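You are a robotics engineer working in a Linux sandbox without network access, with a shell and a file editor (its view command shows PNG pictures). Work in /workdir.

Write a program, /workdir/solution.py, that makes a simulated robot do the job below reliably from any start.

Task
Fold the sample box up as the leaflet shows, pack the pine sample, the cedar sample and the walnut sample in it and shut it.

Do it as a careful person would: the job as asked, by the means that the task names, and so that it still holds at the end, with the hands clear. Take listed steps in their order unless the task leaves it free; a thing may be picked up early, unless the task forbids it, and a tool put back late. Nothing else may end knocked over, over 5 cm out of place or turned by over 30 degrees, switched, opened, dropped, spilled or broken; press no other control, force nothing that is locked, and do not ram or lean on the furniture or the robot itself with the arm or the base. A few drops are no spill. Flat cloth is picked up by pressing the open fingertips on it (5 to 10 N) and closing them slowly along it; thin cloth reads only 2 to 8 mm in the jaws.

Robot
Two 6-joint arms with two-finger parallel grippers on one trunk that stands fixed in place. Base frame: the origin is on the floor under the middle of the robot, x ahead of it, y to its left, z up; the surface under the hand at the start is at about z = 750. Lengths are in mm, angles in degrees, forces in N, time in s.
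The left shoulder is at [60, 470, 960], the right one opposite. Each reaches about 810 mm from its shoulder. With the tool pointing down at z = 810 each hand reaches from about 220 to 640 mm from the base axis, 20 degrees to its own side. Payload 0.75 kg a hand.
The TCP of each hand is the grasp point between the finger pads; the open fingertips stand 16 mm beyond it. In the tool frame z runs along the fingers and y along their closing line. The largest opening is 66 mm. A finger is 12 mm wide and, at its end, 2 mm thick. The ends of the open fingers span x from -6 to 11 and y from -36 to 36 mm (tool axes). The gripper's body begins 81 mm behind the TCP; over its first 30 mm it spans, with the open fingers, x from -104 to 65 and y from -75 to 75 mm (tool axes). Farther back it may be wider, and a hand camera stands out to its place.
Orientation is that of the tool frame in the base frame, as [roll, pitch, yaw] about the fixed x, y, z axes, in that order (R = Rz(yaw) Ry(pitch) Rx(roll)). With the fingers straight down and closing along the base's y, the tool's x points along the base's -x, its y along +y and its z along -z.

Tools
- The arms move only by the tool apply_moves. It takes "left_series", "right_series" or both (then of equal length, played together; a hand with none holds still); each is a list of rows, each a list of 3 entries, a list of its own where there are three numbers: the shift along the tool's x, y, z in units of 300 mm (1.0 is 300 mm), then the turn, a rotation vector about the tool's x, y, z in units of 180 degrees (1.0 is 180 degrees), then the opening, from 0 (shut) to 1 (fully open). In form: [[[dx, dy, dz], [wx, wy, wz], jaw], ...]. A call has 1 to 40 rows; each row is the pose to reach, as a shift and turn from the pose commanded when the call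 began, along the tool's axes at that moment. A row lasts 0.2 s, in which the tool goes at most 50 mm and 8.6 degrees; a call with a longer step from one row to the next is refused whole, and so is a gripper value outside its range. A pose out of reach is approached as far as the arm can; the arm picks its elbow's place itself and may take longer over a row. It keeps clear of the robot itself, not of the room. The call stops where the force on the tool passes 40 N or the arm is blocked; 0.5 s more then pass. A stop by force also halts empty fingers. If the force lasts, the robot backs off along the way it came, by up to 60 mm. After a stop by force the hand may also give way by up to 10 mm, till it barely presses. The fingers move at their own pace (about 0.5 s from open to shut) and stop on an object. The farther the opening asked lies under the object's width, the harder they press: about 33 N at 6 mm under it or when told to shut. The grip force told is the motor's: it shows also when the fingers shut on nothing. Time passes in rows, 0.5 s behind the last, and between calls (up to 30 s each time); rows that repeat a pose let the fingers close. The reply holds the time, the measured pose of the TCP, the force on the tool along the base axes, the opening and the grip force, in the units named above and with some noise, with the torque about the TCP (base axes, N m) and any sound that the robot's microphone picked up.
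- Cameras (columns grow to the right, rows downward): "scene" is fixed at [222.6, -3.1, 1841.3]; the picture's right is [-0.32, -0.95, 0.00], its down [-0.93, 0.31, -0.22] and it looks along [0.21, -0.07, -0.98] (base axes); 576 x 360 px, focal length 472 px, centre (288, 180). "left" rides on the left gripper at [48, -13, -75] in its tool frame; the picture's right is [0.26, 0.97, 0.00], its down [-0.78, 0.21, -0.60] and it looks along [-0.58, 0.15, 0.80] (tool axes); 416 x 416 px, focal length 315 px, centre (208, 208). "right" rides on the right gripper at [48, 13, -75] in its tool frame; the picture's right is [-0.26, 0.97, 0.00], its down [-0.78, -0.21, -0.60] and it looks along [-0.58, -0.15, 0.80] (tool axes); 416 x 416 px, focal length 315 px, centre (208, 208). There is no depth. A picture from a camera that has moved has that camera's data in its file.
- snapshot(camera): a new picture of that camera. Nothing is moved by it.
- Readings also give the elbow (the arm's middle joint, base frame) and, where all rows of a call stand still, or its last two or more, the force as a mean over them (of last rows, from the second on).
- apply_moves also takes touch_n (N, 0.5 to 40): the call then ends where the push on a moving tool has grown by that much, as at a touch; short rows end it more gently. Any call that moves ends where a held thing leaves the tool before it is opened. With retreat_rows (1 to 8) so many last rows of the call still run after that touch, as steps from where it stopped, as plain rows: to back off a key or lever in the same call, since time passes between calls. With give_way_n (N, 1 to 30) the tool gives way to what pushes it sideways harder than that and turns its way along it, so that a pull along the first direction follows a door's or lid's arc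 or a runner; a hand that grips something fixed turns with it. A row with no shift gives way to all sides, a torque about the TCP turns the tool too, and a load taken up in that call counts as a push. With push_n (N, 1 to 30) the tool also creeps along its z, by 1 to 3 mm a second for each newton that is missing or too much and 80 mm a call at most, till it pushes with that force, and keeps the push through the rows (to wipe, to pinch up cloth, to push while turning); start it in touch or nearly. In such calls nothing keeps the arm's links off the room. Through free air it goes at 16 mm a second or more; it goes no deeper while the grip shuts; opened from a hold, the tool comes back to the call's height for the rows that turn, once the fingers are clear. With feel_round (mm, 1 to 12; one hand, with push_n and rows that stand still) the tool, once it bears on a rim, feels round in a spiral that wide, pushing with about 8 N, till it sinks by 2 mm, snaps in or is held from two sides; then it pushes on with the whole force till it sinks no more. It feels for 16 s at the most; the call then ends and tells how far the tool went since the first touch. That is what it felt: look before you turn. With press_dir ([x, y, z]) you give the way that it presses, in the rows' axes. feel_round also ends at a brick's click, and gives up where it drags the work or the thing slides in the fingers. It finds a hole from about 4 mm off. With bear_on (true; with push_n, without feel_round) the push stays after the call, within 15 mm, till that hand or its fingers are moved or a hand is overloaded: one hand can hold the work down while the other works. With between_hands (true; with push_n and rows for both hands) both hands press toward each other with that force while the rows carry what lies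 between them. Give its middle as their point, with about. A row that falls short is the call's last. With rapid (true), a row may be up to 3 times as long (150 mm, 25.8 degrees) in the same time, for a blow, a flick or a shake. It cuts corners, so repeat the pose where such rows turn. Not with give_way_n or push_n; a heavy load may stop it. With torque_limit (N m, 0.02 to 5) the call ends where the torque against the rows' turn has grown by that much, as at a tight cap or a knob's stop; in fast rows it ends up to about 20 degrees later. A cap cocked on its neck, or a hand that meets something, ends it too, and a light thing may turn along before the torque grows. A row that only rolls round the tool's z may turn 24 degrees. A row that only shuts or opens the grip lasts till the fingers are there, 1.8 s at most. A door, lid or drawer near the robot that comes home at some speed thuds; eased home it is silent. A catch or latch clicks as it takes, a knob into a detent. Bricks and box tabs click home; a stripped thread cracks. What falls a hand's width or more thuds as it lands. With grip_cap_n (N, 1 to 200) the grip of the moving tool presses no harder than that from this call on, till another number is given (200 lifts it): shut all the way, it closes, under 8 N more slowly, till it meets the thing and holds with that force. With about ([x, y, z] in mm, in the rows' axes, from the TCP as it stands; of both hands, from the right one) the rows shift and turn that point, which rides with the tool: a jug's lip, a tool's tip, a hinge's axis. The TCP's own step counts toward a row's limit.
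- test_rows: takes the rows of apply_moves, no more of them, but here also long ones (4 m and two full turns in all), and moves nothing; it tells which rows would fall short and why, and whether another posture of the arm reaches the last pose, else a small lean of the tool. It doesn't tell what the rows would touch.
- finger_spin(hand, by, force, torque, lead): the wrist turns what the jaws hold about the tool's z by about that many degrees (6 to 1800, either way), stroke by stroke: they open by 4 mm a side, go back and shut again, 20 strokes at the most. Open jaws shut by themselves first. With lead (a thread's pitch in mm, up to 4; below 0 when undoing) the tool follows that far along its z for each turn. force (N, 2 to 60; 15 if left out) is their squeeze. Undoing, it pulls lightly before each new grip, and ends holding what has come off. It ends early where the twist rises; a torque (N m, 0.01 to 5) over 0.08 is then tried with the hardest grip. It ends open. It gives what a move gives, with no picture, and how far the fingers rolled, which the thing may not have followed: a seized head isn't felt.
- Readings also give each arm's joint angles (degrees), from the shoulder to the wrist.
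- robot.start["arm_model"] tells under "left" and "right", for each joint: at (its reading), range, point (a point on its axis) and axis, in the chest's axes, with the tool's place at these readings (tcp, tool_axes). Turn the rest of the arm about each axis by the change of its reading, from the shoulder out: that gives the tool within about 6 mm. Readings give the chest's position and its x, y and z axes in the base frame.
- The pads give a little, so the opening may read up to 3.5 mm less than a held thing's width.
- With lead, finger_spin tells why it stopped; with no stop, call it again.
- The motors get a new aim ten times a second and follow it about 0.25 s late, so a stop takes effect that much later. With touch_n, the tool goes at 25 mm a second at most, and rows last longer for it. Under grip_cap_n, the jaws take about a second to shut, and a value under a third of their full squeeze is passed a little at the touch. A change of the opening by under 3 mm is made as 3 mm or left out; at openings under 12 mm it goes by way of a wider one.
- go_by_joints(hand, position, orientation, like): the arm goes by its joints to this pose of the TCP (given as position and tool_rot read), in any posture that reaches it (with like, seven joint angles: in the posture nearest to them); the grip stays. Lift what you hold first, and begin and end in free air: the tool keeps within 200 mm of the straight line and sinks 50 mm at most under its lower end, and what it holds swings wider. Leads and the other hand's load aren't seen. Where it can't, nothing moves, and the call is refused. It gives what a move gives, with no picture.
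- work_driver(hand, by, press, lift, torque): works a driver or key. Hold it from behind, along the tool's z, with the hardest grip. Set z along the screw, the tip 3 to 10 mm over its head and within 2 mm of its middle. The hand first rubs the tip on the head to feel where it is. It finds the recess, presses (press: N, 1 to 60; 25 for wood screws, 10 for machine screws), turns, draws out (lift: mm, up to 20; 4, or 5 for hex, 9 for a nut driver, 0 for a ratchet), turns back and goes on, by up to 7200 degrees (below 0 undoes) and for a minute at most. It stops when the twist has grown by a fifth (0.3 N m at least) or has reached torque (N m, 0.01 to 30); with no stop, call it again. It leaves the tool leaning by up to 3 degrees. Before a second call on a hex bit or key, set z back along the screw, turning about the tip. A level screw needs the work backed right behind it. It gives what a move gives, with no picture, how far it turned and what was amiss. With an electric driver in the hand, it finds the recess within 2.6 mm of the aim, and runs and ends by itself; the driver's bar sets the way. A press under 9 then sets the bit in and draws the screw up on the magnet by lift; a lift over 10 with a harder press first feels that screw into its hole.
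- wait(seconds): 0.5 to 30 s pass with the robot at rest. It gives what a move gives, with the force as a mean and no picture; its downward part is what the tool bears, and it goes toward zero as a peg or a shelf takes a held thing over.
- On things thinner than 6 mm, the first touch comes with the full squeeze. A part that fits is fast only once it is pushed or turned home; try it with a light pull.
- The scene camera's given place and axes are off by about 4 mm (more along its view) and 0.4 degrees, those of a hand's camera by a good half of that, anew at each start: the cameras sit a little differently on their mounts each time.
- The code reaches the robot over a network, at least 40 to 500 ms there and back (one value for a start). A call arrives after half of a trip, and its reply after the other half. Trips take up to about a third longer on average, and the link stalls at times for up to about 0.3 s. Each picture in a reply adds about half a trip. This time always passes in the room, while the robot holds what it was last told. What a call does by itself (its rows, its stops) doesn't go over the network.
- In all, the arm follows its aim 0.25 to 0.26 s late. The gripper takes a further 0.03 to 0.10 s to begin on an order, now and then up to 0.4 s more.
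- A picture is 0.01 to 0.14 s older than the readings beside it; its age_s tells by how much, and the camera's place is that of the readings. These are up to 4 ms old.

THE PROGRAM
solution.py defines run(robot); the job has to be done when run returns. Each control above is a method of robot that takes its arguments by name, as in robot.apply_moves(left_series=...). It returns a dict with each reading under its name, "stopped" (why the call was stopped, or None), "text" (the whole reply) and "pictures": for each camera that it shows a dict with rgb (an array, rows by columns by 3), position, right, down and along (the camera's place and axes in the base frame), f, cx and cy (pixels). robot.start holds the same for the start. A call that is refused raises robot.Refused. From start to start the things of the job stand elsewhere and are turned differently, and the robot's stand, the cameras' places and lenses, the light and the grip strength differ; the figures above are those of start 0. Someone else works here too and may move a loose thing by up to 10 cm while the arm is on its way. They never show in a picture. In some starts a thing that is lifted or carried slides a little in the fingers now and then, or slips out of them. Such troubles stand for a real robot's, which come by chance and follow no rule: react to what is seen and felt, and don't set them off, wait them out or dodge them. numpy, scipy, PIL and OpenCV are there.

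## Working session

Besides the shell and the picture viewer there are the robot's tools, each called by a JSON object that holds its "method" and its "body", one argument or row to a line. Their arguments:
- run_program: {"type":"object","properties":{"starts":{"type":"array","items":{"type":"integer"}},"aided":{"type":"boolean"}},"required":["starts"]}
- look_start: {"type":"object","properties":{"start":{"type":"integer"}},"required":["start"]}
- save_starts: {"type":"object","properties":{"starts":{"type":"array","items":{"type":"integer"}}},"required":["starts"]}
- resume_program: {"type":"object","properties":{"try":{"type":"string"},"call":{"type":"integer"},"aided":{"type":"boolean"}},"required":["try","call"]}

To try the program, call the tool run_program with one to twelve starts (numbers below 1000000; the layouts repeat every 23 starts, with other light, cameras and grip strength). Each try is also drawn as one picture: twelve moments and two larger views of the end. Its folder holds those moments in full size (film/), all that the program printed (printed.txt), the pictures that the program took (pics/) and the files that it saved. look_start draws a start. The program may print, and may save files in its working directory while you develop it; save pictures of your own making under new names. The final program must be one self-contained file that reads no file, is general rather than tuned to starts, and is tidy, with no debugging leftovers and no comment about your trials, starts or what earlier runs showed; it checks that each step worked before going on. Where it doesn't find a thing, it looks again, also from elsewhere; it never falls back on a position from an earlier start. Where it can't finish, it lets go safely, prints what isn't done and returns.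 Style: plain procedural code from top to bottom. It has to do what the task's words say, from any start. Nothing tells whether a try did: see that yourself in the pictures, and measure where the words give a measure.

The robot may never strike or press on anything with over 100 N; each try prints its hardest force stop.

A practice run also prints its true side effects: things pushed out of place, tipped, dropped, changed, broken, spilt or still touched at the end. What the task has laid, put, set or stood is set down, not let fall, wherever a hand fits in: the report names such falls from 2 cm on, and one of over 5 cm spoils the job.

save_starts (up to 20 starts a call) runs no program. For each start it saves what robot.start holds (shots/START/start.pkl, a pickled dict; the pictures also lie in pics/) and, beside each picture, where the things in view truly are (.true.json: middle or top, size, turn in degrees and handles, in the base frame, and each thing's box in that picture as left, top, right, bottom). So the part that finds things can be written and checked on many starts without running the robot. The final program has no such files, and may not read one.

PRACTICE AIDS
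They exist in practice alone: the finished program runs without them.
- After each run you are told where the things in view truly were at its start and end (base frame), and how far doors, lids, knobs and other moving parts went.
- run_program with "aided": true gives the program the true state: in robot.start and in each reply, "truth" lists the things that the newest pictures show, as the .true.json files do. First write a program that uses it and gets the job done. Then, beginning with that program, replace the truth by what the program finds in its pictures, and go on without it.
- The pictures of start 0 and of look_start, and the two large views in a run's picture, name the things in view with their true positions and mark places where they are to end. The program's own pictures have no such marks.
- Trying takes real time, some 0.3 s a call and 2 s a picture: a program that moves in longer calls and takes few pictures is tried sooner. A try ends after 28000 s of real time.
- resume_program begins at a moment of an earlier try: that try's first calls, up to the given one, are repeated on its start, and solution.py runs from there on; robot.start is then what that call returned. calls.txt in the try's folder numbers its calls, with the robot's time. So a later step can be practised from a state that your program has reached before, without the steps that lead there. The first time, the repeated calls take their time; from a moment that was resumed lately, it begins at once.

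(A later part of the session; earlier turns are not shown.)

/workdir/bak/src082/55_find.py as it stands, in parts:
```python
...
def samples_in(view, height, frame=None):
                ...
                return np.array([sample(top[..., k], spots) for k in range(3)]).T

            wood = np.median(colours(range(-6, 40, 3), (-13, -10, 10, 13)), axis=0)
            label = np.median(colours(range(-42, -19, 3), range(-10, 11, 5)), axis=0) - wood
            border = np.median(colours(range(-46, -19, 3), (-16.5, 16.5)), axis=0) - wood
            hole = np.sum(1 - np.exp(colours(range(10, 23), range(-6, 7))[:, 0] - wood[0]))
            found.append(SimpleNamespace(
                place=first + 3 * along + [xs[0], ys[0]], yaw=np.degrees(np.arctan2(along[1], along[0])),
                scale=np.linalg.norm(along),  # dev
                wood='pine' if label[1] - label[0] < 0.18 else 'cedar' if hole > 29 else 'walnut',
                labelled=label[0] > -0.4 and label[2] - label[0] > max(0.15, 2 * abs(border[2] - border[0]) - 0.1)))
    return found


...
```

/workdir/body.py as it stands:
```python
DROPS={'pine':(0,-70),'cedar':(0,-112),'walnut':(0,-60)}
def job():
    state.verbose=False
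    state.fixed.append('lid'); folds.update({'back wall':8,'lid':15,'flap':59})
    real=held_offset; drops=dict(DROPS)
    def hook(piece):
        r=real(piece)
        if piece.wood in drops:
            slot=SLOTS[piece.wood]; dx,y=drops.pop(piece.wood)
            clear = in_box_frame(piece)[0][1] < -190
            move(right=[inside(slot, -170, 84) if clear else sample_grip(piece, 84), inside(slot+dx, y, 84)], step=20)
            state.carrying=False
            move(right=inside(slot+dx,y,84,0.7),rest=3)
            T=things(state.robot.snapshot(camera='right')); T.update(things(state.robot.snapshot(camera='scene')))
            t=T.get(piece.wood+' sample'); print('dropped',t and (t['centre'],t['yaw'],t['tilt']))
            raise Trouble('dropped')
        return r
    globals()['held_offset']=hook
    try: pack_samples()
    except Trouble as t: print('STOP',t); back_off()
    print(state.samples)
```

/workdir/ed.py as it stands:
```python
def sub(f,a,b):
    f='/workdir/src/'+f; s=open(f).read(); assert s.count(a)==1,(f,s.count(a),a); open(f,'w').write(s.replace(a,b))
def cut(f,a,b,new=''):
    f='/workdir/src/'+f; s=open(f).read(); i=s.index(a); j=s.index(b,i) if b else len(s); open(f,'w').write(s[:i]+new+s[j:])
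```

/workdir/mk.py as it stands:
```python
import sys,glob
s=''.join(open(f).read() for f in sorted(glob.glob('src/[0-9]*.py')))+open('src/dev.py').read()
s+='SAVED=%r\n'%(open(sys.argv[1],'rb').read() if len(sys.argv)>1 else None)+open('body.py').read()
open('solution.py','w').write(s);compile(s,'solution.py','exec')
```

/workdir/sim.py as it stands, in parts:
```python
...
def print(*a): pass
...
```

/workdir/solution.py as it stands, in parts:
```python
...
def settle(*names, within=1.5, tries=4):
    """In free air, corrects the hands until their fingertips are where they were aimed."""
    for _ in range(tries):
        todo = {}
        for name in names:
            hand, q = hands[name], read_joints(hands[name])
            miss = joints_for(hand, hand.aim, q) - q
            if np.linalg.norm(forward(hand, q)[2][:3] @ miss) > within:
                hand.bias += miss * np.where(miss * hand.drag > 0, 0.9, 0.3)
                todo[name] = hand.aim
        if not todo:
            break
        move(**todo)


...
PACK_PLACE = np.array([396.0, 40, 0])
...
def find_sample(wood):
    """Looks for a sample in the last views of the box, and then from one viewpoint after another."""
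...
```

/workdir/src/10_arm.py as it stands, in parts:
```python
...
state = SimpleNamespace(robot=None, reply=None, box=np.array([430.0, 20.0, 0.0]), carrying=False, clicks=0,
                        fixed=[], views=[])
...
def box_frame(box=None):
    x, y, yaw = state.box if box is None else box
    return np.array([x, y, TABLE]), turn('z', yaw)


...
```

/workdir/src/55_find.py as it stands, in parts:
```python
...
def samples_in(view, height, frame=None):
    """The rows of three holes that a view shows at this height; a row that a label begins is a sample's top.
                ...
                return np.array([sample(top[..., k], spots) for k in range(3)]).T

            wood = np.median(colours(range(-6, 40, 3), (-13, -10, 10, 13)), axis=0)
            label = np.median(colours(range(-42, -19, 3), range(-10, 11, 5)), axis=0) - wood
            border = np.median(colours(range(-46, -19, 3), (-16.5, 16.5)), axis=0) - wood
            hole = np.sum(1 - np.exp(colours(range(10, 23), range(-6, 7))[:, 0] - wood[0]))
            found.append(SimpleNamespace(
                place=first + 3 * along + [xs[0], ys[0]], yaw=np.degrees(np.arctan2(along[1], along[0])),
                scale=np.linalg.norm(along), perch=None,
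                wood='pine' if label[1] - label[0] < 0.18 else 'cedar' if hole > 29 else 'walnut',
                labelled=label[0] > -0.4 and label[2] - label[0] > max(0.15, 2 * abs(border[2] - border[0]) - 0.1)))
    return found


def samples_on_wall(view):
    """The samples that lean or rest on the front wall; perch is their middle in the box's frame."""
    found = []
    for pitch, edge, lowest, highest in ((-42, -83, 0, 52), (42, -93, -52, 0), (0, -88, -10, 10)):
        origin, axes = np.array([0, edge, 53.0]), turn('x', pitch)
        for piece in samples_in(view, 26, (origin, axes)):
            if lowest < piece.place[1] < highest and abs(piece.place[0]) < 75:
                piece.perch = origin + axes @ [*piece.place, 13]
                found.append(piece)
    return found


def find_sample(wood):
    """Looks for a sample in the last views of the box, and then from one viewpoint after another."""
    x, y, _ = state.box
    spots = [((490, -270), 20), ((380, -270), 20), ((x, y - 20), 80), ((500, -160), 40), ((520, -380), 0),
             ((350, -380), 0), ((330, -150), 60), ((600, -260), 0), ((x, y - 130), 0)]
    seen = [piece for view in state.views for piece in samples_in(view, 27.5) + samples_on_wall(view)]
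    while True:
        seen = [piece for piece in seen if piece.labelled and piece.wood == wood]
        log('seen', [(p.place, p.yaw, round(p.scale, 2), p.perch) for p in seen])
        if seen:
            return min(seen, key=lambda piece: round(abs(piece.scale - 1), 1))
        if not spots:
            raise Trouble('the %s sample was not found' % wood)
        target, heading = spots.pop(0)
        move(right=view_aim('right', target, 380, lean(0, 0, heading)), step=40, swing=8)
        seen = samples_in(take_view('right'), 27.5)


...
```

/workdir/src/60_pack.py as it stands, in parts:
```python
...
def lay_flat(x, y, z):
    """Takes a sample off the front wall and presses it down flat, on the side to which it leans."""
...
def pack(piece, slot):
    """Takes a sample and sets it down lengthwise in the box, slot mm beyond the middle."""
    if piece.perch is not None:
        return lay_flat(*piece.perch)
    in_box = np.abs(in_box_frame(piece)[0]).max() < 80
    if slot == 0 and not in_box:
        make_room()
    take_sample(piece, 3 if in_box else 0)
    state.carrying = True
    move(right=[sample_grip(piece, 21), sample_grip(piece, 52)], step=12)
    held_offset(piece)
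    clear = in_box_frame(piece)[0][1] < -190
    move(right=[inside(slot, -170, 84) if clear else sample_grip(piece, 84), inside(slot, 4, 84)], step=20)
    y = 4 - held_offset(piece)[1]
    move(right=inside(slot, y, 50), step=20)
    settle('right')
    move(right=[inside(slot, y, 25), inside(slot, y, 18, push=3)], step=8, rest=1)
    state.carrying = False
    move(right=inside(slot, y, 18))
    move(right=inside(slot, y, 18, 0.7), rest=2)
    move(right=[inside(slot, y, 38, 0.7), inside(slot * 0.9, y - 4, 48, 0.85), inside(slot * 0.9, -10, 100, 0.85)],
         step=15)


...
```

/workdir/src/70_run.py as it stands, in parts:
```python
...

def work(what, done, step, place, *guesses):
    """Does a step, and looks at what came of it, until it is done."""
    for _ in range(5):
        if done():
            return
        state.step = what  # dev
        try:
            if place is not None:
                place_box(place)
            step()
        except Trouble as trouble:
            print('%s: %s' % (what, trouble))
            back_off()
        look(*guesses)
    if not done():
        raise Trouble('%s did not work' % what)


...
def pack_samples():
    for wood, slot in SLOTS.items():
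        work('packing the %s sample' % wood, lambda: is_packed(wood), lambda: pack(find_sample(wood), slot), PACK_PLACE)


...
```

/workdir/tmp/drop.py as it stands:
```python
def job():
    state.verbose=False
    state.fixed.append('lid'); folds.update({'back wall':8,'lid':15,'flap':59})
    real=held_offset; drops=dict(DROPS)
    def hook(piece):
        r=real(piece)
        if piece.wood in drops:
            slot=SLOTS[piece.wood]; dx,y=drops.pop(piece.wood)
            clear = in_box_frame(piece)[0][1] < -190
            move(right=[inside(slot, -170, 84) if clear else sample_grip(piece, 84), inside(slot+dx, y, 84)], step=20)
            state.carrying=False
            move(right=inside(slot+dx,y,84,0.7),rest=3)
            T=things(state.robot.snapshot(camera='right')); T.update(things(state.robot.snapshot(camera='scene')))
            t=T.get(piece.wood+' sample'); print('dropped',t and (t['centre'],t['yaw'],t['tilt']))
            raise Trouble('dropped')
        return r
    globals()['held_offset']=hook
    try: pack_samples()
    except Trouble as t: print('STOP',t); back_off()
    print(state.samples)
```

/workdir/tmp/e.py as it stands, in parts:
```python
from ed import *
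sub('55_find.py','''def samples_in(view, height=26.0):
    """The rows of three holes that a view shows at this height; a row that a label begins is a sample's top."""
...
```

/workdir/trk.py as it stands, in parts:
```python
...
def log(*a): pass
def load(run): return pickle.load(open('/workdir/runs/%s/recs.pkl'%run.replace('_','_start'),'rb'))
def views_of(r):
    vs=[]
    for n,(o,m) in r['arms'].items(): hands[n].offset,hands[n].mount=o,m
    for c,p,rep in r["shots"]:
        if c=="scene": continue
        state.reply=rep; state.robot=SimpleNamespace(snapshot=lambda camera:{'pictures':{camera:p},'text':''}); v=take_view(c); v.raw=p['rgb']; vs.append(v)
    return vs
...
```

```bash
cd /workdir && cut -c1-220 runs/083_start307/log.txt | grep -v "^#.* look" | head -90
```

```text
seen [(array([ 321.4, -274.9]), np.float64(-102.2004687273808), np.float64(1.0), None)]
packed pine [ -71.4 -315.9] [28.6 52.8] 0.996183854249879
seen [(array([ 321.4, -274.9]), np.float64(-102.2004687273808), np.float64(1.0), None)]
#340 794s take_sample | r [-79 -343 44] e[-2.5 -2.2 -2.1] F[1 0 5] 5 w58.8/0
#341 796s settle | r [-76 -340 45] e[0.6 0.2 -1.2] F[0 -1 -6] 6 w58.8/0
close [-1. -2.] 0.0 0.996183854249879
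#343 798s take_sample | r [-72 -320 35] e[0.4 -1.7 -0.8] F[-4 -4 2] 6 w55.6/0
#344 799s settle | r [-72 -318 35] e[0.9 0.2 -0.5] F[-4 -4 2] 6 w55.6/0
#345 800s take_sample | r [-74 -318 14] e[-2. -0.5 -1.2] F[1 0 4] 4 w55.6/0
#346 802s take_sample | r [-73 -317 14] e[-0.5 0.5 -1.2] F[0 1 0] 1 w36.8/33
#347 804s pack | r [-71 -316 54] e[1.2 1.8 1.6] F[-1 1 -6] 6 w36.8/33
held [2.7 2.1] 1.0276644310403493 -361.12406253451
#349 808s hook | r [37 -71 84] e[-0.8 -0.5 -0.1] F[-8 -10 0] 13 w36.8/33
#350 810s hook | r [37 -69 84] e[-0.6 0.9 0.2] F[-9 -9 1] 13 w46.8/0
#353 813s back_off | r [38 -69 84] e[0.3 0.2 0.1] F[-7 -7 2] 10 w46.8/0
#354 816s back_off | r [37 -85 194] e[-0.8 -0.7 -2.7] F[1 1 -4] 5 w46.8/0
== 358 ptps 0.89 396,39,-1  bw=9 l=15 f=57
seen [(array([45.7, 39. ]), np.float64(-96.00900595749452), np.float64(1.01), array([ 45.7, -45.3,  36.6]))]
seen [(array([45.7, 39. ]), np.float64(-96.00900595749452), np.float64(1.01), array([ 45.7, -45.3,  36.6]))]
#359 826s lay_flat | r [47 -54 64] e[1.2 -0.2 2.6] F[-9 -8 2] 12 w56.8/0
#360 827s settle | r [46 -53 61] e[0.8 0.6 -0.2] F[-4 -5 1] 6 w56.8/0
#361 828s lay_flat | r [45 -45 36] e[-0.2 -0.2 -0.1] F[-9 -11 2] 14 w56.8/0
#362 830s lay_flat | r [45 -45 36] e[-0.5 0.8 -0.3] F[-8 -11 2] 14 w36.8/34
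#363 832s lay_flat | r [45 4 49] e[-0.8 -0.1 0.3] F[-12 -14 0] 18 w36.8/34
#364 835s lay_flat | r [45 -2 8] e[-1.1 -5.6 -8.5] F[2 1 7] 7 w36.8/33
#365 837s lay_flat | r [43 0 8] e[-2.7 -3.6 -9.6] F[-2 -2 -3] 4 w36.8/32
#366 838s lay_flat | r [46 4 19] e[-0. 0.4 0.8] F[8 10 -6] 14 w46.8/0
#367 840s lay_flat | r [45 -7 99] e[-0.6 -1.1 -0.5] F[5 6 -3] 8 w52.8/0
== 371 ptps 0.90 400,38,1  fw=93(90)
seen [(array([441.9,  42. ]), np.float64(-91.50743575877497), np.float64(1.0), None), (array([441.9,  45. ]), np.float64(-91.50743575877497), np.float64(1.0), None)]
packed pine [41.3  3. ] [20.9 50.7] 1.0003462004604322
seen [(array([ 445.1, -273.8]), np.float64(-108.43494882292201), np.float64(1.0), None)]
packed cedar [  40.7 -312.8] [34.3 53.5] 0.9986139979479092
seen [(array([ 445.1, -273.8]), np.float64(-108.43494882292201), np.float64(1.0), None)]
#372 850s take_sample | r [31 -338 44] e[-1.7 -2. -2.2] F[-7 -2 3] 8 w60.0/0
#373 852s settle | r [34 -336 46] e[1.1 0.7 -0.5] F[0 0 -5] 5 w60.0/0
close [ 0. -3.] 0.0 0.9986139979479092
#375 854s take_sample | r [43 -316 36] e[2.1 -0.4 0.3] F[-6 -3 3] 8 w56.8/0
#376 855s settle | r [42 -316 36] e[1.5 -0.2 0. ] F[-4 -3 1] 5 w56.8/0
#377 856s take_sample | r [39 -316 15] e[-1.2 -0.5 -0.1] F[1 0 3] 3 w56.8/0
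#378 858s take_sample | r [41 -315 15] e[0. 0.7 0.3] F[-5 -1 3] 6 w36.8/32
#379 860s pack | r [41 -316 52] e[0. -0.4 0.4] F[-1 -2 -6] 6 w36.8/33
held [3.  3.2] 1.041054760255394 -357.7093899573615
#381 864s hook | r [-38 -113 82] e[-0.1 -0.5 -1.7] F[-6 -7 0] 9 w36.8/34
#382 866s hook | r [-38 -111 84] e[0.2 0.7 -0. ] F[-2 -3 -2] 4 w45.8/0
#385 869s back_off | r [-38 -111 84] e[0.2 0.7 0.5] F[-2 -3 -3] 4 w45.8/0
#386 872s back_off | r [-39 -127 196] e[-1.1 -0.7 -0.2] F[0 1 -5] 5 w45.8/0
== 390 ptcs 0.87 400,38,1  fbe=94
seen [(array([370.1, -91.1]), np.float64(-88.53119928561418), np.float64(1.03), None), (array([-31.2, -36.1]), np.float64(-92.93567344642118), np.float64(1.03), array([ -31.2, -128.5,   38.5]))]
packed cedar [ -32.7 -129.1] [19.5 50.2] 1.0266531159542718
seen [(array([370.1, -91.1]), np.float64(-88.53119928561418), np.float64(1.03), None), (array([-31.2, -36.1]), np.float64(-92.93567344642118), np.float64(1.03), array([ -31.2, -128.5,   38.5]))]
#391 880s take_sample | r [-33 -154 46] e[-0.7 0.5 -0.2] F[-5 -6 2] 8 w58.8/0
#393 883s back_off | r [-32 -152 46] e[0.9 1.1 -0.2] F[-6 -6 2] 8 w58.8/0
#394 886s back_off | r [-32 -170 158] e[0.4 -0.9 0.2] F[0 1 -5] 5 w58.8/0
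== 398 ptcs 0.88 400,38,1  
seen [(array([370.1, -91.1]), np.float64(-88.53119928561418), np.float64(1.03), None), (array([-30.2, -37.1]), np.float64(-92.93567344642118), np.float64(1.03), array([ -30.2, -129.3,   37.9]))]
packed cedar [ -31.8 -129.5] [19.8 50.3] 1.0266531159542718
seen [(array([370.1, -91.1]), np.float64(-88.53119928561418), np.float64(1.03), None), (array([-30.2, -37.1]), np.float64(-92.93567344642118), np.float64(1.03), array([ -30.2, -129.3,   37.9]))]
#399 894s take_sample | r [-31 -157 46] e[0.7 -2.3 -0.3] F[-7 -6 2] 9 w60.8/0
#400 896s settle | r [-30 -154 46] e[1.6 0.5 0. ] F[-5 -6 2] 8 w60.8/0
#401 897s settle | r [-32 -153 46] e[-0.3 1.6 -0.1] F[-3 -5 1] 6 w60.8/0
#402 898s settle | r [-33 -153 46] e[-1.8 1.6 -0.3] F[2 1 -1] 3 w60.8/0
#403 899s settle | r [-32 -155 45] e[-0.9 -1. -0.5] F[3 3 -4] 6 w60.8/0
#405 901s back_off | r [-33 -156 45] e[-1. -0.9 -0.2] F[1 4 -3] 5 w60.8/0
#406 904s back_off | r [-30 -172 159] e[1.8 -0.9 1.5] F[1 1 -5] 5 w60.8/0
== 410 ptcs 0.88 400,38,1  
seen [(array([370.1, -91.1]), np.float64(-88.53119928561418), np.float64(1.03), None), (array([-30.2, -37.1]), np.float64(-92.93567344642118), np.float64(1.03), array([ -30.2, -129.3,   37.9]))]
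packed cedar [ -31.9 -129.6] [19.7 50.3] 1.0266531159542718
seen [(array([370.1, -91.1]), np.float64(-88.53119928561418), np.float64(1.03), None), (array([-30.2, -37.1]), np.float64(-92.93567344642118), np.float64(1.03), array([ -30.2, -129.3,   37.9]))]
#411 913s take_sample | r [-31 -156 46] e[0.1 -2. -0.1] F[-6 -5 4] 9 w59.0/0
#412 914s settle | r [-30 -155 46] e[1.1 -0. -0.4] F[-6 -6 2] 9 w59.0/0
#414 917s back_off | r [-30 -154 46] e[0.2 0.5 -0.1] F[-6 -7 2] 10 w59.0/0
#415 920s back_off | r [-29 -169 159] e[1.2 0.7 0.7] F[1 1 -5] 6 w59.0/0
== 419 ptcs 0.88 400,38,1  
seen [(array([370.1, -91.1]), np.float64(-88.53119928561418), np.float64(1.03), None), (array([-30.2, -36.2]), np.float64(-92.86240522611175), np.float64(1.05), array([ -30.2, -128.6,   38.5]))]
packed cedar [ -32.5 -129.2] [19.6 50.2] 1.0266531159542718
seen [(array([370.1, -91.1]), np.float64(-88.53119928561418), np.float64(1.03), None), (array([-30.2, -36.2]), np.float64(-92.86240522611175), np.float64(1.05), array([ -30.2, -128.6,   38.5]))]
#420 928s take_sample | r [-32 -155 46] e[0.1 -0.8 -0. ] F[-6 -8 1] 10 w59.0/0
#422 931s back_off | r [-31 -154 46] e[0.8 0.6 -0.3] F[-5 -6 3] 8 w59.0/0
#423 934s back_off | r [-32 -173 159] e[-0.4 -2.6 0.3] F[0 1 -5] 5 w59.0/0
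== 427 ptcs 0.88 400,38,1  
seen [(array([370.1, -91.1]), np.float64(-88.53119928561418), np.float64(1.03), None), (array([-30.2, -36.1]), np.float64(-92.93567344642118), np.float64(1.03), array([ -30.2, -128.5,   38.5]))]
packed cedar [ -32.4 -129.1] [19.6 50.2] 1.0266531159542718
```

```bash
cd /workdir && python3 - <<'E'
from ed import *
cut('55_find.py',"    seen = [piece for view in state.views for piece in samples_in(view, 27.5) + s","        if not spots:",'''    seen = [piece for view in state.views for piece in samples_on_wall(view)]
    seen += [piece for view in state.views for piece in samples_in(view, 27.5)]
    while True:
        log('seen', [(p.wood, p.place, p.perch) for p in seen if p.labelled])
        for piece in seen:
            if piece.labelled and piece.wood == wood:
                return piece
''')
sub('55_find.py',"((-42, -83, 0, 52), (42, -93, -52, 0), (0, -88, -10, 10))","((-40, -83, 0, 48), (40, -93, -48, 0), (0, -88, -8, 8))")
sub('55_find.py',"""                scale=np.linalg.norm(along), perch=None,
""","""                scale=np.linalg.norm(along),  # dev
""")
sub('55_find.py',"""else 'walnut',
""","""else 'walnut', perch=None,
""")
E
cat > tmp/w.py <<'E'
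exec(open('trk.py').read())
import sys,glob
for run in sys.argv[1].split(','):
  for r in load(run):
    if r['tag']=='look' and ('pack' in r['step'] or 'flap' in r['step']):
        state.box=r['est'][0]; vs=views_of(r)[-2:]; o,ax=box_frame(r['box'])
        t0=time.time(); s=[(v.hand.name,p.wood,p.perch.round()) for v in vs for p in samples_on_wall(v) if p.labelled]
        tr=[(w,((t[:3]-o)@ax).round(),t[4]) for w,t in r['samples'].items() if t[4]>5]
        if s or tr: print(run,r['call'],s,'true',tr,round(time.time()-t0,2))
E
(echo "DROPS={'pine':(0,-92),'cedar':(0,-112),'walnut':(0,-64)}"; cat tmp/drop.py) > body.py; python3 mk.py runs/080_start307/state_339.pkl; python3 tmp/w.py 078_300,078_303,078_304,080_305,080_306,080_307,082_307,083_307 | head -20
```

```text
082_307 363 [('left', 'pine', array([ 40., -54.,  46.])), ('right', 'pine', array([ 40., -56.,  47.]))] true [('pine', array([ 39., -55.,  45.]), np.float64(41.0))] 0.04
083_307 358 [('left', 'pine', array([ 45., -44.,  37.]))] true [('pine', array([ 43., -39.,  41.]), np.float64(33.0))] 0.03
083_307 390 [('right', 'cedar', array([ -31., -130.,   39.]))] true [('cedar', array([ -31., -132.,   41.]), np.float64(37.0))] 0.04
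083_307 398 [('right', 'cedar', array([ -30., -130.,   39.]))] true [('cedar', array([ -31., -132.,   41.]), np.float64(37.0))] 0.04
083_307 410 [('right', 'cedar', array([ -30., -130.,   39.]))] true [('cedar', array([ -31., -132.,   41.]), np.float64(37.0))] 0.04
083_307 419 [('right', 'cedar', array([ -30., -130.,   39.]))] true [('cedar', array([ -31., -132.,   41.]), np.float64(37.0))] 0.04
083_307 427 [('right', 'cedar', array([ -30., -130.,   39.]))] true [('cedar', array([ -31., -132.,   41.]), np.float64(37.0))] 0.04
```

{"method": "resume_program", "body": {
  "try": "080_start307",
  "call": 339,
  "aided": true
}}

```text
start 307: the program ran to its end; ended at 1125 s after 202 calls; force stops 0; side effects: none; picture: runs/084_start307/film.png
truly, at the start (base frame, mm): sample box middle [452.0, 20.0, 751.0], turned 0.0 degrees; pine sample middle [316.0, -282.0, 763.0], turned -103.0 degrees; sample box inside top [452.0, 22.0, 753.0], turned 0.0 degrees; cedar sample middle [440.0, -281.0, 763.0], turned -108.0 degrees; walnut sample middle [534.0, -278.0, 763.0], turned -90.0 degrees; sample box inner wall middle [451.0, -154.0, 751.0], turned to 0.0 degrees (shut 90.0, open 0.0); sample box left side middle [340.0, 21.0, 751.0], turned to 0.0 degrees (shut 90.0, open 0.0); sample box wall top middle [451.0, -126.0, 751.0], turned to -0.0 degrees (shut 90.0, open 0.0); sample box left back ear middle [340.0, 137.0, 751.0], turned to 0.0 degrees (shut 90.0, open 0.0); sample box front wall middle [451.0, -97.0, 751.0], turned to -0.0 degrees (shut 90.0, open 0.0); sample box left front ear middle [339.0, -97.0, 751.0], turned to -0.0 degrees (shut 90.0, open 0.0); sample box back wall middle [452.0, 137.0, 751.0], turned to -0.0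 degrees (shut 90.0, open 0.0); sample box right front ear middle [563.0, -98.0, 751.0], turned to -0.0 degrees (shut 90.0, open 0.0); sample box left lid wing middle [351.0, 253.0, 751.0], turned to 0.0 degrees (shut 90.0, open 0.0); sample box lid middle [453.0, 249.0, 751.0], turned to 0.0 degrees (shut 90.0, open 0.0); sample box right side middle [564.0, 19.0, 751.0], turned to 0.0 degrees (shut 90.0, open 0.0)
truly, at the end (base frame, mm): sample box middle [396.0, 36.0, 751.0], turned -1.0 degrees; pine sample middle [450.0, 38.0, 766.0], turned -89.0 degrees; sample box inside top [396.0, 37.0, 753.0], turned -1.0 degrees; cedar sample middle [344.0, 40.0, 766.0], turned -95.0 degrees; walnut sample middle [398.0, 40.0, 766.0], turned -91.0 degrees; sample box wall top middle [395.0, -53.0, 803.0], turned to 89.1 degrees (shut 90.0, open 0.0); sample box front wall middle [395.0, -56.0, 777.0], turned to 89.4 degrees (shut 90.0, open 0.0); sample box inner wall middle [395.0, -49.0, 777.0], turned to 90.1 degrees (shut 90.0, open 0.0); sample box lid flap middle [402.0, 340.0, 846.0], turned to 59.2 degrees (shut 90.0, open 0.0); sample box right side middle [483.0, 34.0, 777.0], turned to 89.9 degrees (shut 90.0, open 0.0); sample box left lid wing middle [318.0, 254.0, 812.0], turned to 89.0 degrees (shut 90.0, open 0.0); sample box left side middle [310.0, 37.0, 777.0], turned to 89.9 degrees (shut 90.0, open 0.0); sample box lid middle [401.0, 258.0, 792.0], turned to 14.9 degrees (shut 90.0, open 0.0); sample box right lid wing middle [483.0, 251.0, 812.0], turned to 89.6 degrees (shut 90.0, open 0.0); sample box right back ear middle [456.0, 122.0, 777.0], turned to 92.0 degrees (shut 90.0, open 0.0); sample box left back ear middle [340.0, 123.0, 777.0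], turned to 93.6 degrees (shut 90.0, open 0.0)
truly, parts that move: sample box inner wall turns from 90 (shut) to 0 (open) degrees: 0 at the start, 0 to 90.1 on the way, 90.1 at the end; sample box left side turns from 90 (shut) to 0 (open) degrees: 0 at the start, 0 to 89.9 on the way, 89.9 at the end; sample box wall top turns from 90 (shut) to 0 (open) degrees: -0 at the start, -0 to 89.1 on the way, 89.1 at the end; sample box left back ear turns from 90 (shut) to 0 (open) degrees: 0 at the start, 0 to 93.6 on the way, 93.6 at the end; sample box front wall turns from 90 (shut) to 0 (open) degrees: -0 at the start, -0 to 89.4 on the way, 89.4 at the end; sample box left front ear turns from 90 (shut) to 0 (open) degrees: -0 at the start, -0 to -0 on the way, -0 at the end; sample box back wall turns from 90 (shut) to 0 (open) degrees: -0 at the start, -0 to 8 on the way, 7.9 at the end; sample box right front ear turns from 90 (shut) to 0 (open) degrees: -0 at the start, -0 to -0 on the way, -0 at the end
packing the pine sample: a move was stopped: stopped in row 4 (right hand): the held thing left the tool; the commanded pose is now the measured one
dropped ([432.0, -76.0, 799.0], -91.0, 58)
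packing the pine sample: dropped
packing the pine sample: a move was stopped: stopped in row 4 (right hand): the held thing left the tool; the commanded pose is now the measured one
dropped ([359.0, -101.0, 789.0], -91.0, 34)
packing the cedar sample: dropped
packing the cedar sample: the cedar sample is not where it should be
dropped ([396.0, -20.0, 795.0], -91.0, 41)
packing the walnut sample: dropped
{'pine': array([450.,  38., 766., -89.,   0.]), 'cedar': array([344.,  40., 766., -95.,   0.]), 'walnut': array([398.,  40., 766., -91.,   0.])}
```

```bash
cd /workdir && cut -c1-200 runs/084_start307/log.txt | grep -E "^(==|close|held|packed)|stopped|lay_flat.*w3|take_sample.*w36" | head -70
```

```text
packed pine [ -71.4 -315.9] [28.6 52.8] 0.996183854249879
close [-2. -2.] 0.0 0.996183854249879
#351 808s take_sample | r [-73 -318 15] e[0.6 0.1 0.1] F[-3 0 3] 4 w36.8/33
#352 810s pack | r [-71 -317 54] e[2.4 1.4 1.5] F[-1 1 3] 3 w0.0/26 stopped in row 4 (right hand): the held thing left the tool; the commanded pose is now the measured one
== 360 ptps 0.91 396,39,-1  bw=9 l=15 f=57
packed pine [ -69.6 -317.5] [33.7 53.4] 0.9736842105263158
close [-1.  -3.1] 0.48969559312922684 0.9986139979479092
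#369 838s take_sample | r [-71 -322 13] e[-0.4 -1.7 -1.6] F[1 -1 -1] 2 w36.8/33
held [3.1 3.8] 1.0236131757250908 -359.534190917235
== 381 ptps 0.88 396,40,-1  
#386 866s lay_flat | r [41 -112 55] e[1.5 2.4 3.3] F[0 0 5] 5 w36.8/33
#387 869s lay_flat | r [39 -174 63] e[-0.9 1.1 -0.4] F[9 8 -3] 12 w36.8/33
#388 872s lay_flat | r [34 -175 15] e[-5.6 -0.3 -1. ] F[-3 0 12] 12 w36.8/33
#389 873s lay_flat | r [39 -174 17] e[-1.3 0.5 -1.1] F[-3 -2 -3] 5 w36.8/33
== 395 ptps 0.91 397,40,-0  
packed pine [  38.4 -177.9] [19.4 50.2] 0.9736842105263158
close [ 0.9 -0.2] -1.4688007143858215 1.0266531159542718
#403 895s take_sample | r [37 -179 13] e[-1.9 -0.6 -2.2] F[-3 -2 2] 4 w36.8/33
#404 898s pack | r [43 -176 54] e[3.4 2.4 1.7] F[3 2 0] 4 w0.0/25 stopped in row 4 (right hand): the held thing left the tool; the commanded pose is now the measured one
== 412 ptps 0.90 396,39,-1  
packed pine [  31.4 -172.5] [30.1 53.1] 0.9765250165936564
close [ 1.  -1.1] 0.364936335730647 1.0020754086663037
#421 924s take_sample | r [33 -175 14] e[0.1 -1. -0.6] F[-3 -2 4] 6 w36.8/33
held [2.4 2.8] 1.0276644310403493 -359.653224129695
held [2.7 3.7] 1.0526315789473684 -359.46236260537495
== 438 ptps 0.90 396,40,-0  
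packed pine [39.   1.1] [19.4 50.2] 1.0
packed cedar [  50.8 -313.6] [33.5 53.4] 0.9986139979479092
close [ 0. -3.] 0.0 0.9986139979479092
#446 963s take_sample | r [53 -315 16] e[1.8 1.5 1.4] F[-7 -3 2] 8 w36.8/33
held [ 1.3 -1.1] 1.015803108716778 -358.12212255271464
== 458 ptcs 0.88 396,40,-1  
#463 990s lay_flat | r [-31 -131 37] e[1.9 2.7 0.9] F[6 5 0] 8 w36.8/33
#464 992s lay_flat | r [-32 -173 46] e[0.7 1.6 -1.5] F[7 7 -5] 11 w36.8/33
#465 995s lay_flat | r [-35 -177 11] e[-2.3 -2.3 -4.9] F[0 3 8] 8 w36.8/33
#466 997s lay_flat | r [-32 -173 18] e[0.8 2.1 0.1] F[0 1 -6] 6 w36.8/33
== 472 ptcs 0.90 397,40,-1  
packed cedar [ -30.4 -174.9] [19.5 50.2] 1.0
== 480 ptcs 0.89 396,40,-0  
packed cedar [  29.6 -196.4] [19.4 50.1] 1.0
close [ 1. -2.] 0.0 1.0
#490 1034s take_sample | r [29 -198 14] e[-1.6 0. -1.2] F[0 0 0] 0 w36.8/34
held [2.8 2.4] 1.0266531159542718 -361.4688007143858
held [2.5 3.1] 1.0526315789473684 -359.547899465478
== 505 ptcs 0.90 397,40,-0  
packed cedar [-36.2   0.9] [19.9 50.3] 1.0003462004604322
packed walnut [ 144.3 -308.6] [19.4 50.1] 1.0
close [-1.  -2.1] 0.0 1.0263157894736843
held [1.3 1.5] 1.0266531159542718 -358.5311992856142
== 525 ptws 0.88 397,40,-0  
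#532 1108s lay_flat | r [2 -51 48] e[0.7 3.2 2.7] F[4 5 5] 8 w37.0/33
#533 1111s lay_flat | r [0 4 58] e[-1.4 -0.2 0.6] F[-9 -13 0] 16 w37.0/33
#534 1114s lay_flat | r [1 2 18] e[0.2 -2.3 2.2] F[-6 -9 16] 19 w37.0/33
#535 1115s lay_flat | r [2 5 19] e[0.6 0.6 1.5] F[-7 -10 0] 12 w37.0/33
== 541 ptws 0.90 397,40,-1  
packed walnut [1.9 4.6] [19.4 50.2] 1.0263157894736843
```

```bash
cd /workdir && python3 - <<'E'
from ed import *
sub('70_run.py','def work(what, done, step, place, *guesses):','def work(what, done, step, place, *guesses, tries=5):')
sub('70_run.py','''    for _ in range(5):
        if done():''','''    for _ in range(tries):
        if done():''')
sub('70_run.py',"""lambda: pack(find_sample(wood), slot), PACK_PLACE)""","""lambda: pack(find_sample(wood), slot), PACK_PLACE,
             tries=9)""")
sub('60_pack.py','''        return lay_flat(*piece.perch)
''','''        lay_flat(*piece.perch)
        return
''')
E
cp -r src bak/src085; python3 fin.py; wc solution.py; cat fin.py
```

```text
unused run
1611 lines
 1611  9734 76129 solution.py
import glob,re
s=''.join(open(f).read() for f in sorted(glob.glob('src/[0-9]*.py')))
s=''.join(l for l in s.splitlines(True) if not re.match(r'\s*(log|trace|record)\(',l) and '# dev' not in l)
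compile(s,'solution.py','exec'); open('solution.py','w').write(s)
for i,l in enumerate(s.split('\n'),1):
    if len(l)>124: print('long',i,len(l))
for n in re.findall(r'^def (\w+)',s,re.M)+re.findall(r'^([A-Z_]+) =',s,re.M):
    if len(re.findall(r'\b%s\b'%n,s))<2: print('unused',n)
print(s.count('\n'),'lines')
```

{"method": "run_program", "body": {
  "starts": [400,401,402,403]
}}

```text
start 400: the program ran to its end; ended at 857 s after 425 calls; force stops 0; side effects: none; picture: runs/085_start400/film.png
truly, at the start (base frame, mm): sample box middle [429.0, -27.0, 751.0], turned 6.0 degrees; pine sample middle [336.0, -298.0, 763.0], turned -63.0 degrees; sample box inside top [429.0, -26.0, 753.0], turned 6.0 degrees; cedar sample middle [478.0, -308.0, 763.0], turned -90.0 degrees; walnut sample middle [557.0, -262.0, 763.0], turned -119.0 degrees; sample box left side middle [318.0, -39.0, 751.0], turned to 0.0 degrees (shut 90.0, open 0.0); sample box left back ear middle [306.0, 77.0, 751.0], turned to 0.0 degrees (shut 90.0, open 0.0); sample box left front ear middle [330.0, -156.0, 751.0], turned to -0.0 degrees (shut 90.0, open 0.0); sample box back wall middle [417.0, 89.0, 751.0], turned to -0.0 degrees (shut 90.0, open 0.0); sample box front wall middle [441.0, -144.0, 751.0], turned to -0.0 degrees (shut 90.0, open 0.0); sample box left lid wing middle [304.0, 194.0, 751.0], turned to 0.0 degrees (shut 90.0, open 0.0); sample box wall top middle [444.0, -173.0, 751.0], turned to -0.0 degrees (shut 90.0, open 0.0); sample box inner wall middle [447.0, -201.0, 751.0], turned to 0.0 degrees (shut 90.0, open 0.0); sample box lid middle [406.0, 201.0, 751.0], turned to 0.0 degrees (shut 90.0, open 0.0); sample box right side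 middle [541.0, -16.0, 751.0], turned to 0.0 degrees (shut 90.0, open 0.0); sample box right back ear middle [529.0, 100.0, 751.0], turned to 0.0 degrees (shut 90.0, open 0.0)
truly, at the end (base frame, mm): sample box wall top middle [398.0, -45.0, 802.0], turned to 91.6 degrees (shut 90.0, open 0.0); sample box lid flap middle [398.0, -37.0, 783.0], turned to 86.3 degrees (shut 90.0, open 0.0); sample box front wall middle [398.0, -48.0, 777.0], turned to 89.5 degrees (shut 90.0, open 0.0); sample box inner wall middle [398.0, -42.0, 777.0], turned to 88.9 degrees (shut 90.0, open 0.0); sample box lid middle [400.0, 51.0, 803.0], turned to 92.1 degrees (shut 90.0, open 0.0); sample box left lid wing middle [317.0, 49.0, 783.0], turned to 88.0 degrees (shut 90.0, open 0.0); sample box right side middle [486.0, 41.0, 777.0], turned to 90.0 degrees (shut 90.0, open 0.0); sample box left side middle [313.0, 45.0, 777.0], turned to 90.0 degrees (shut 90.0, open 0.0); sample box back wall middle [402.0, 136.0, 777.0], turned to 87.5 degrees (shut 90.0, open 0.0)
truly, parts that move: sample box left side turns from 90 (shut) to 0 (open) degrees: 0 at the start, 0 to 160.8 on the way, 90 at the end; sample box left back ear turns from 90 (shut) to 0 (open) degrees: 0 at the start, -78 to 164.4 on the way, 89.5 at the end; sample box left front ear turns from 90 (shut) to 0 (open) degrees: -0 at the start, -78.1 to 149.8 on the way, 89.6 at the end; sample box back wall turns from 90 (shut) to 0 (open) degrees: -0 at the start, -0.9 to 90.6 on the way, 87.5 at the end; sample box front wall turns from 90 (shut) to 0 (open) degrees: -0 at the start, -0.1 to 90.9 on the way, 89.5 at the end; sample box left lid wing turns from 90 (shut) to 0 (open) degrees: 0 at the start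, 0 to 150.5 on the way, 88 at the end; sample box wall top turns from 90 (shut) to 0 (open) degrees: -0 at the start, -0 to 96.9 on the way, 91.6 at the end; sample box inner wall turns from 90 (shut) to 0 (open) degrees: 0 at the start, 0 to 110.7 on the way, 88.9 at the end
The box is folded, packed and shut.

start 401: the program ran to its end; ended at 89 s after 58 calls; force stops 0; side effects: none; picture: runs/085_start401/film.png
truly, at the start (base frame, mm): sample box middle [415.0, 32.0, 751.0], turned 1.0 degrees; pine sample middle [345.0, -292.0, 763.0], turned -109.0 degrees; sample box inside top [415.0, 33.0, 753.0], turned 1.0 degrees; cedar sample middle [449.0, -342.0, 763.0], turned -102.0 degrees; walnut sample middle [571.0, -330.0, 763.0], turned -74.0 degrees; sample box left side middle [303.0, 30.0, 751.0], turned to 0.0 degrees (shut 90.0, open 0.0); sample box left front ear middle [305.0, -87.0, 751.0], turned to -0.0 degrees (shut 90.0, open 0.0); sample box left back ear middle [302.0, 147.0, 751.0], turned to 0.0 degrees (shut 90.0, open 0.0); sample box front wall middle [417.0, -86.0, 751.0], turned to -0.0 degrees (shut 90.0, open 0.0); sample box back wall middle [414.0, 149.0, 751.0], turned to -0.0 degrees (shut 90.0, open 0.0); sample box wall top middle [417.0, -114.0, 751.0], turned to -0.0 degrees (shut 90.0, open 0.0); sample box right side middle [528.0, 33.0, 751.0], turned to 0.0 degrees (shut 90.0, open 0.0); sample box inner wall middle [418.0, -143.0, 751.0], turned to 0.0 degrees (shut 90.0, open 0.0); sample box right front ear middle [529.0, -84.0, 751.0], turned to -0.0 degrees (shut 90.0, open 0.0); sample box right back ear middle [526.0, 150.0, 751.0], turned to 0.0 degrees (shut 90.0, open 0.0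); sample box left lid wing middle [310.0, 263.0, 751.0], turned to 0.0 degrees (shut 90.0, open 0.0)
truly, at the end (base frame, mm): sample box middle [448.0, 83.0, 752.0], turned 3.0 degrees; pine sample middle [345.0, -292.0, 763.0], turned -109.0 degrees; sample box inside top [448.0, 85.0, 753.0], turned 3.0 degrees; cedar sample middle [449.0, -342.0, 763.0], turned -102.0 degrees; walnut sample middle [571.0, -330.0, 763.0], turned -74.0 degrees; sample box left lid wing middle [335.0, 311.0, 752.0], turned to 0.1 degrees (shut 90.0, open 0.0); sample box left front ear middle [342.0, -40.0, 752.0], turned to 0.0 degrees (shut 90.0, open 0.0); sample box inner wall middle [457.0, -91.0, 752.0], turned to -0.0 degrees (shut 90.0, open 0.0); sample box lid middle [437.0, 312.0, 751.0], turned to 0.0 degrees (shut 90.0, open 0.0); sample box wall top middle [455.0, -63.0, 752.0], turned to -0.0 degrees (shut 90.0, open 0.0); sample box left back ear middle [331.0, 194.0, 752.0], turned to 0.0 degrees (shut 90.0, open 0.0); sample box front wall middle [454.0, -34.0, 752.0], turned to 0.0 degrees (shut 90.0, open 0.0); sample box lid flap middle [432.0, 420.0, 752.0], turned to 0.1 degrees (shut 90.0, open 0.0); sample box back wall middle [442.0, 200.0, 752.0], turned to -0.0 degrees (shut 90.0, open 0.0); sample box left side middle [336.0, 78.0, 752.0], turned to 0.1 degrees (shut 90.0, open 0.0); sample box right lid wing middle [539.0, 321.0, 752.0], turned to 0.1 degrees (shut 90.0, open 0.0)
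truly, parts that move: sample box left side turns from 90 (shut) to 0 (open) degrees: 0 at the start, 0 to 0.1 on the way, 0.1 at the end; sample box left front ear turns from 90 (shut) to 0 (open) degrees: -0 at the start, -0 to -0 on the way, 0 at the end; sample box left back ear turns from 90 (shut) to 0 (open) degrees: 0 at the start, 0 to 0 on the way, 0 at the end; sample box front wall turns from 90 (shut) to 0 (open) degrees: -0 at the start, -0 to -0 on the way, 0 at the end; sample box back wall turns from 90 (shut) to 0 (open) degrees: -0 at the start, -0 to -0 on the way, -0 at the end; sample box wall top turns from 90 (shut) to 0 (open) degrees: -0 at the start, -0 to -0 on the way, -0 at the end; sample box right side turns from 90 (shut) to 0 (open) degrees: 0 at the start, 0 to 0.1 on the way, 0.1 at the end; sample box inner wall turns from 90 (shut) to 0 (open) degrees: 0 at the start, 0 to 0 on the way, -0 at the end
raising the far side: the box was not found
Stopped, as the box was not found. Not done: folding the tray, folding the lid, packing the samples, shutting the box.

start 402: the program ran to its end; ended at 852 s after 431 calls; force stops 0; side effects: none; picture: runs/085_start402/film.png
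truly, at the start (base frame, mm): sample box middle [426.0, 21.0, 751.0], turned 9.0 degrees; pine sample middle [342.0, -305.0, 763.0], turned -108.0 degrees; sample box inside top [426.0, 23.0, 753.0], turned 9.0 degrees; cedar sample middle [502.0, -342.0, 763.0], turned -120.0 degrees; walnut sample middle [602.0, -254.0, 763.0], turned -96.0 degrees; sample box left side middle [315.0, 4.0, 751.0], turned to 0.0 degrees (shut 90.0, open 0.0); sample box left back ear middle [298.0, 119.0, 751.0], turned to 0.0 degrees (shut 90.0, open 0.0); sample box back wall middle [408.0, 137.0, 751.0], turned to -0.0 degrees (shut 90.0, open 0.0); sample box left front ear middle [333.0, -112.0, 751.0], turned to -0.0 degrees (shut 90.0, open 0.0); sample box front wall middle [444.0, -95.0, 751.0], turned to -0.0 degrees (shut 90.0, open 0.0); sample box wall top middle [448.0, -124.0, 751.0], turned to -0.0 degrees (shut 90.0, open 0.0); sample box right side middle [537.0, 38.0, 751.0], turned to 0.0 degrees (shut 90.0, open 0.0); sample box inner wall middle [453.0, -152.0, 751.0], turned to 0.0 degrees (shut 90.0, open 0.0); sample box right back ear middle [519.0, 153.0, 751.0], turned to 0.0 degrees (shut 90.0, open 0.0); sample box left lid wing middle [290.0, 235.0, 751.0], turned to 0.0 degrees (shut 90.0, open 0.0); sample box lid middle [391.0, 247.0, 751.0], turned to 0.0 degrees (shut 90.0, open 0.0)
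truly, at the end (base frame, mm): sample box wall top middle [397.0, -45.0, 803.0], turned to 87.8 degrees (shut 90.0, open 0.0); sample box front wall middle [397.0, -48.0, 777.0], turned to 89.5 degrees (shut 90.0, open 0.0); sample box lid flap middle [397.0, -37.0, 782.0], turned to 85.9 degrees (shut 90.0, open 0.0); sample box inner wall middle [397.0, -42.0, 778.0], turned to 92.7 degrees (shut 90.0, open 0.0); sample box lid middle [398.0, 51.0, 803.0], turned to 92.4 degrees (shut 90.0, open 0.0); sample box right lid wing middle [481.0, 46.0, 783.0], turned to 88.8 degrees (shut 90.0, open 0.0); sample box left lid wing middle [316.0, 49.0, 783.0], turned to 88.1 degrees (shut 90.0, open 0.0); sample box right side middle [485.0, 42.0, 777.0], turned to 90.0 degrees (shut 90.0, open 0.0); sample box left side middle [312.0, 45.0, 777.0], turned to 90.0 degrees (shut 90.0, open 0.0); sample box back wall middle [400.0, 136.0, 777.0], turned to 87.5 degrees (shut 90.0, open 0.0)
truly, parts that move: sample box left side turns from 90 (shut) to 0 (open) degrees: 0 at the start, 0 to 160.6 on the way, 90 at the end; sample box left back ear turns from 90 (shut) to 0 (open) degrees: 0 at the start, -77.6 to 154.8 on the way, 89.5 at the end; sample box back wall turns from 90 (shut) to 0 (open) degrees: -0 at the start, -0.7 to 90.6 on the way, 87.5 at the end; sample box left front ear turns from 90 (shut) to 0 (open) degrees: -0 at the start, -77.6 to 151.4 on the way, 89.6 at the end; sample box front wall turns from 90 (shut) to 0 (open) degrees: -0 at the start, -0.1 to 90.8 on the way, 89.5 at the end; sample box wall top turns from 90 (shut) to 0 (open) degrees: -0 at the start, -0.1 to 96.9 on the way, 87.8 at the end; sample box right side turns from 90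 (shut) to 0 (open) degrees: 0 at the start, 0 to 160.8 on the way, 90 at the end; sample box inner wall turns from 90 (shut) to 0 (open) degrees: 0 at the start, 0 to 114.8 on the way, 92.7 at the end
The box is folded, packed and shut.

start 403: the program ran to its end; ended at 824 s after 404 calls; force stops 0; side effects: none; picture: runs/085_start403/film.png
truly, at the start (base frame, mm): sample box middle [386.0, -4.0, 751.0], turned 5.0 degrees; pine sample middle [354.0, -311.0, 763.0], turned -85.0 degrees; sample box inside top [386.0, -2.0, 753.0], turned 5.0 degrees; cedar sample middle [454.0, -314.0, 763.0], turned -83.0 degrees; walnut sample middle [572.0, -326.0, 763.0], turned -118.0 degrees; sample box back wall middle [375.0, 113.0, 751.0], turned to -0.0 degrees (shut 90.0, open 0.0); sample box left side middle [274.0, -14.0, 751.0], turned to -0.0 degrees (shut 90.0, open 0.0); sample box left back ear middle [264.0, 102.0, 751.0], turned to 0.0 degrees (shut 90.0, open 0.0); sample box right side middle [497.0, 6.0, 751.0], turned to 0.0 degrees (shut 90.0, open 0.0); sample box front wall middle [396.0, -121.0, 751.0], turned to -0.0 degrees (shut 90.0, open 0.0); sample box right back ear middle [487.0, 122.0, 751.0], turned to 0.0 degrees (shut 90.0, open 0.0); sample box left front ear middle [285.0, -131.0, 751.0], turned to -0.0 degrees (shut 90.0, open 0.0); sample box wall top middle [399.0, -150.0, 751.0], turned to -0.0 degrees (shut 90.0, open 0.0); sample box lid middle [365.0, 224.0, 751.0], turned to 0.0 degrees (shut 90.0, open 0.0); sample box left lid wing middle [263.0, 219.0, 751.0], turned to 0.0 degrees (shut 90.0, open 0.0); sample box right front ear middle [508.0, -111.0, 751.0], turned to -0.0 degrees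 (shut 90.0, open 0.0)
truly, at the end (base frame, mm): sample box wall top middle [391.0, -49.0, 802.0], turned to 91.1 degrees (shut 90.0, open 0.0); sample box lid flap middle [391.0, -41.0, 783.0], turned to 86.2 degrees (shut 90.0, open 0.0); sample box front wall middle [391.0, -52.0, 777.0], turned to 89.5 degrees (shut 90.0, open 0.0); sample box inner wall middle [391.0, -46.0, 777.0], turned to 89.4 degrees (shut 90.0, open 0.0); sample box lid middle [391.0, 47.0, 803.0], turned to 92.1 degrees (shut 90.0, open 0.0); sample box right lid wing middle [474.0, 43.0, 783.0], turned to 88.0 degrees (shut 90.0, open 0.0); sample box left lid wing middle [309.0, 44.0, 783.0], turned to 88.0 degrees (shut 90.0, open 0.0); sample box right side middle [478.0, 39.0, 777.0], turned to 90.0 degrees (shut 90.0, open 0.0); sample box left side middle [305.0, 40.0, 777.0], turned to 90.0 degrees (shut 90.0, open 0.0); sample box back wall middle [392.0, 132.0, 777.0], turned to 87.5 degrees (shut 90.0, open 0.0)
truly, parts that move: sample box back wall turns from 90 (shut) to 0 (open) degrees: -0 at the start, -0.5 to 90.6 on the way, 87.5 at the end; sample box left side turns from 90 (shut) to 0 (open) degrees: -0 at the start, -0 to 161.1 on the way, 90 at the end; sample box left back ear turns from 90 (shut) to 0 (open) degrees: 0 at the start, -78.9 to 156.6 on the way, 89.5 at the end; sample box right side turns from 90 (shut) to 0 (open) degrees: 0 at the start, 0 to 160.6 on the way, 90 at the end; sample box front wall turns from 90 (shut) to 0 (open) degrees: -0 at the start, -0.1 to 91 on the way, 89.5 at the end; sample box right back ear turns from 90 (shut) to 0 (open) degrees: 0 at the start, -77.6 to 160 on the way, 89.5 at the end; sample box left front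 ear turns from 90 (shut) to 0 (open) degrees: -0 at the start, -78.9 to 152 on the way, 89.6 at the end; sample box wall top turns from 90 (shut) to 0 (open) degrees: -0 at the start, -0 to 96.4 on the way, 91.1 at the end
The box is folded, packed and shut.
```

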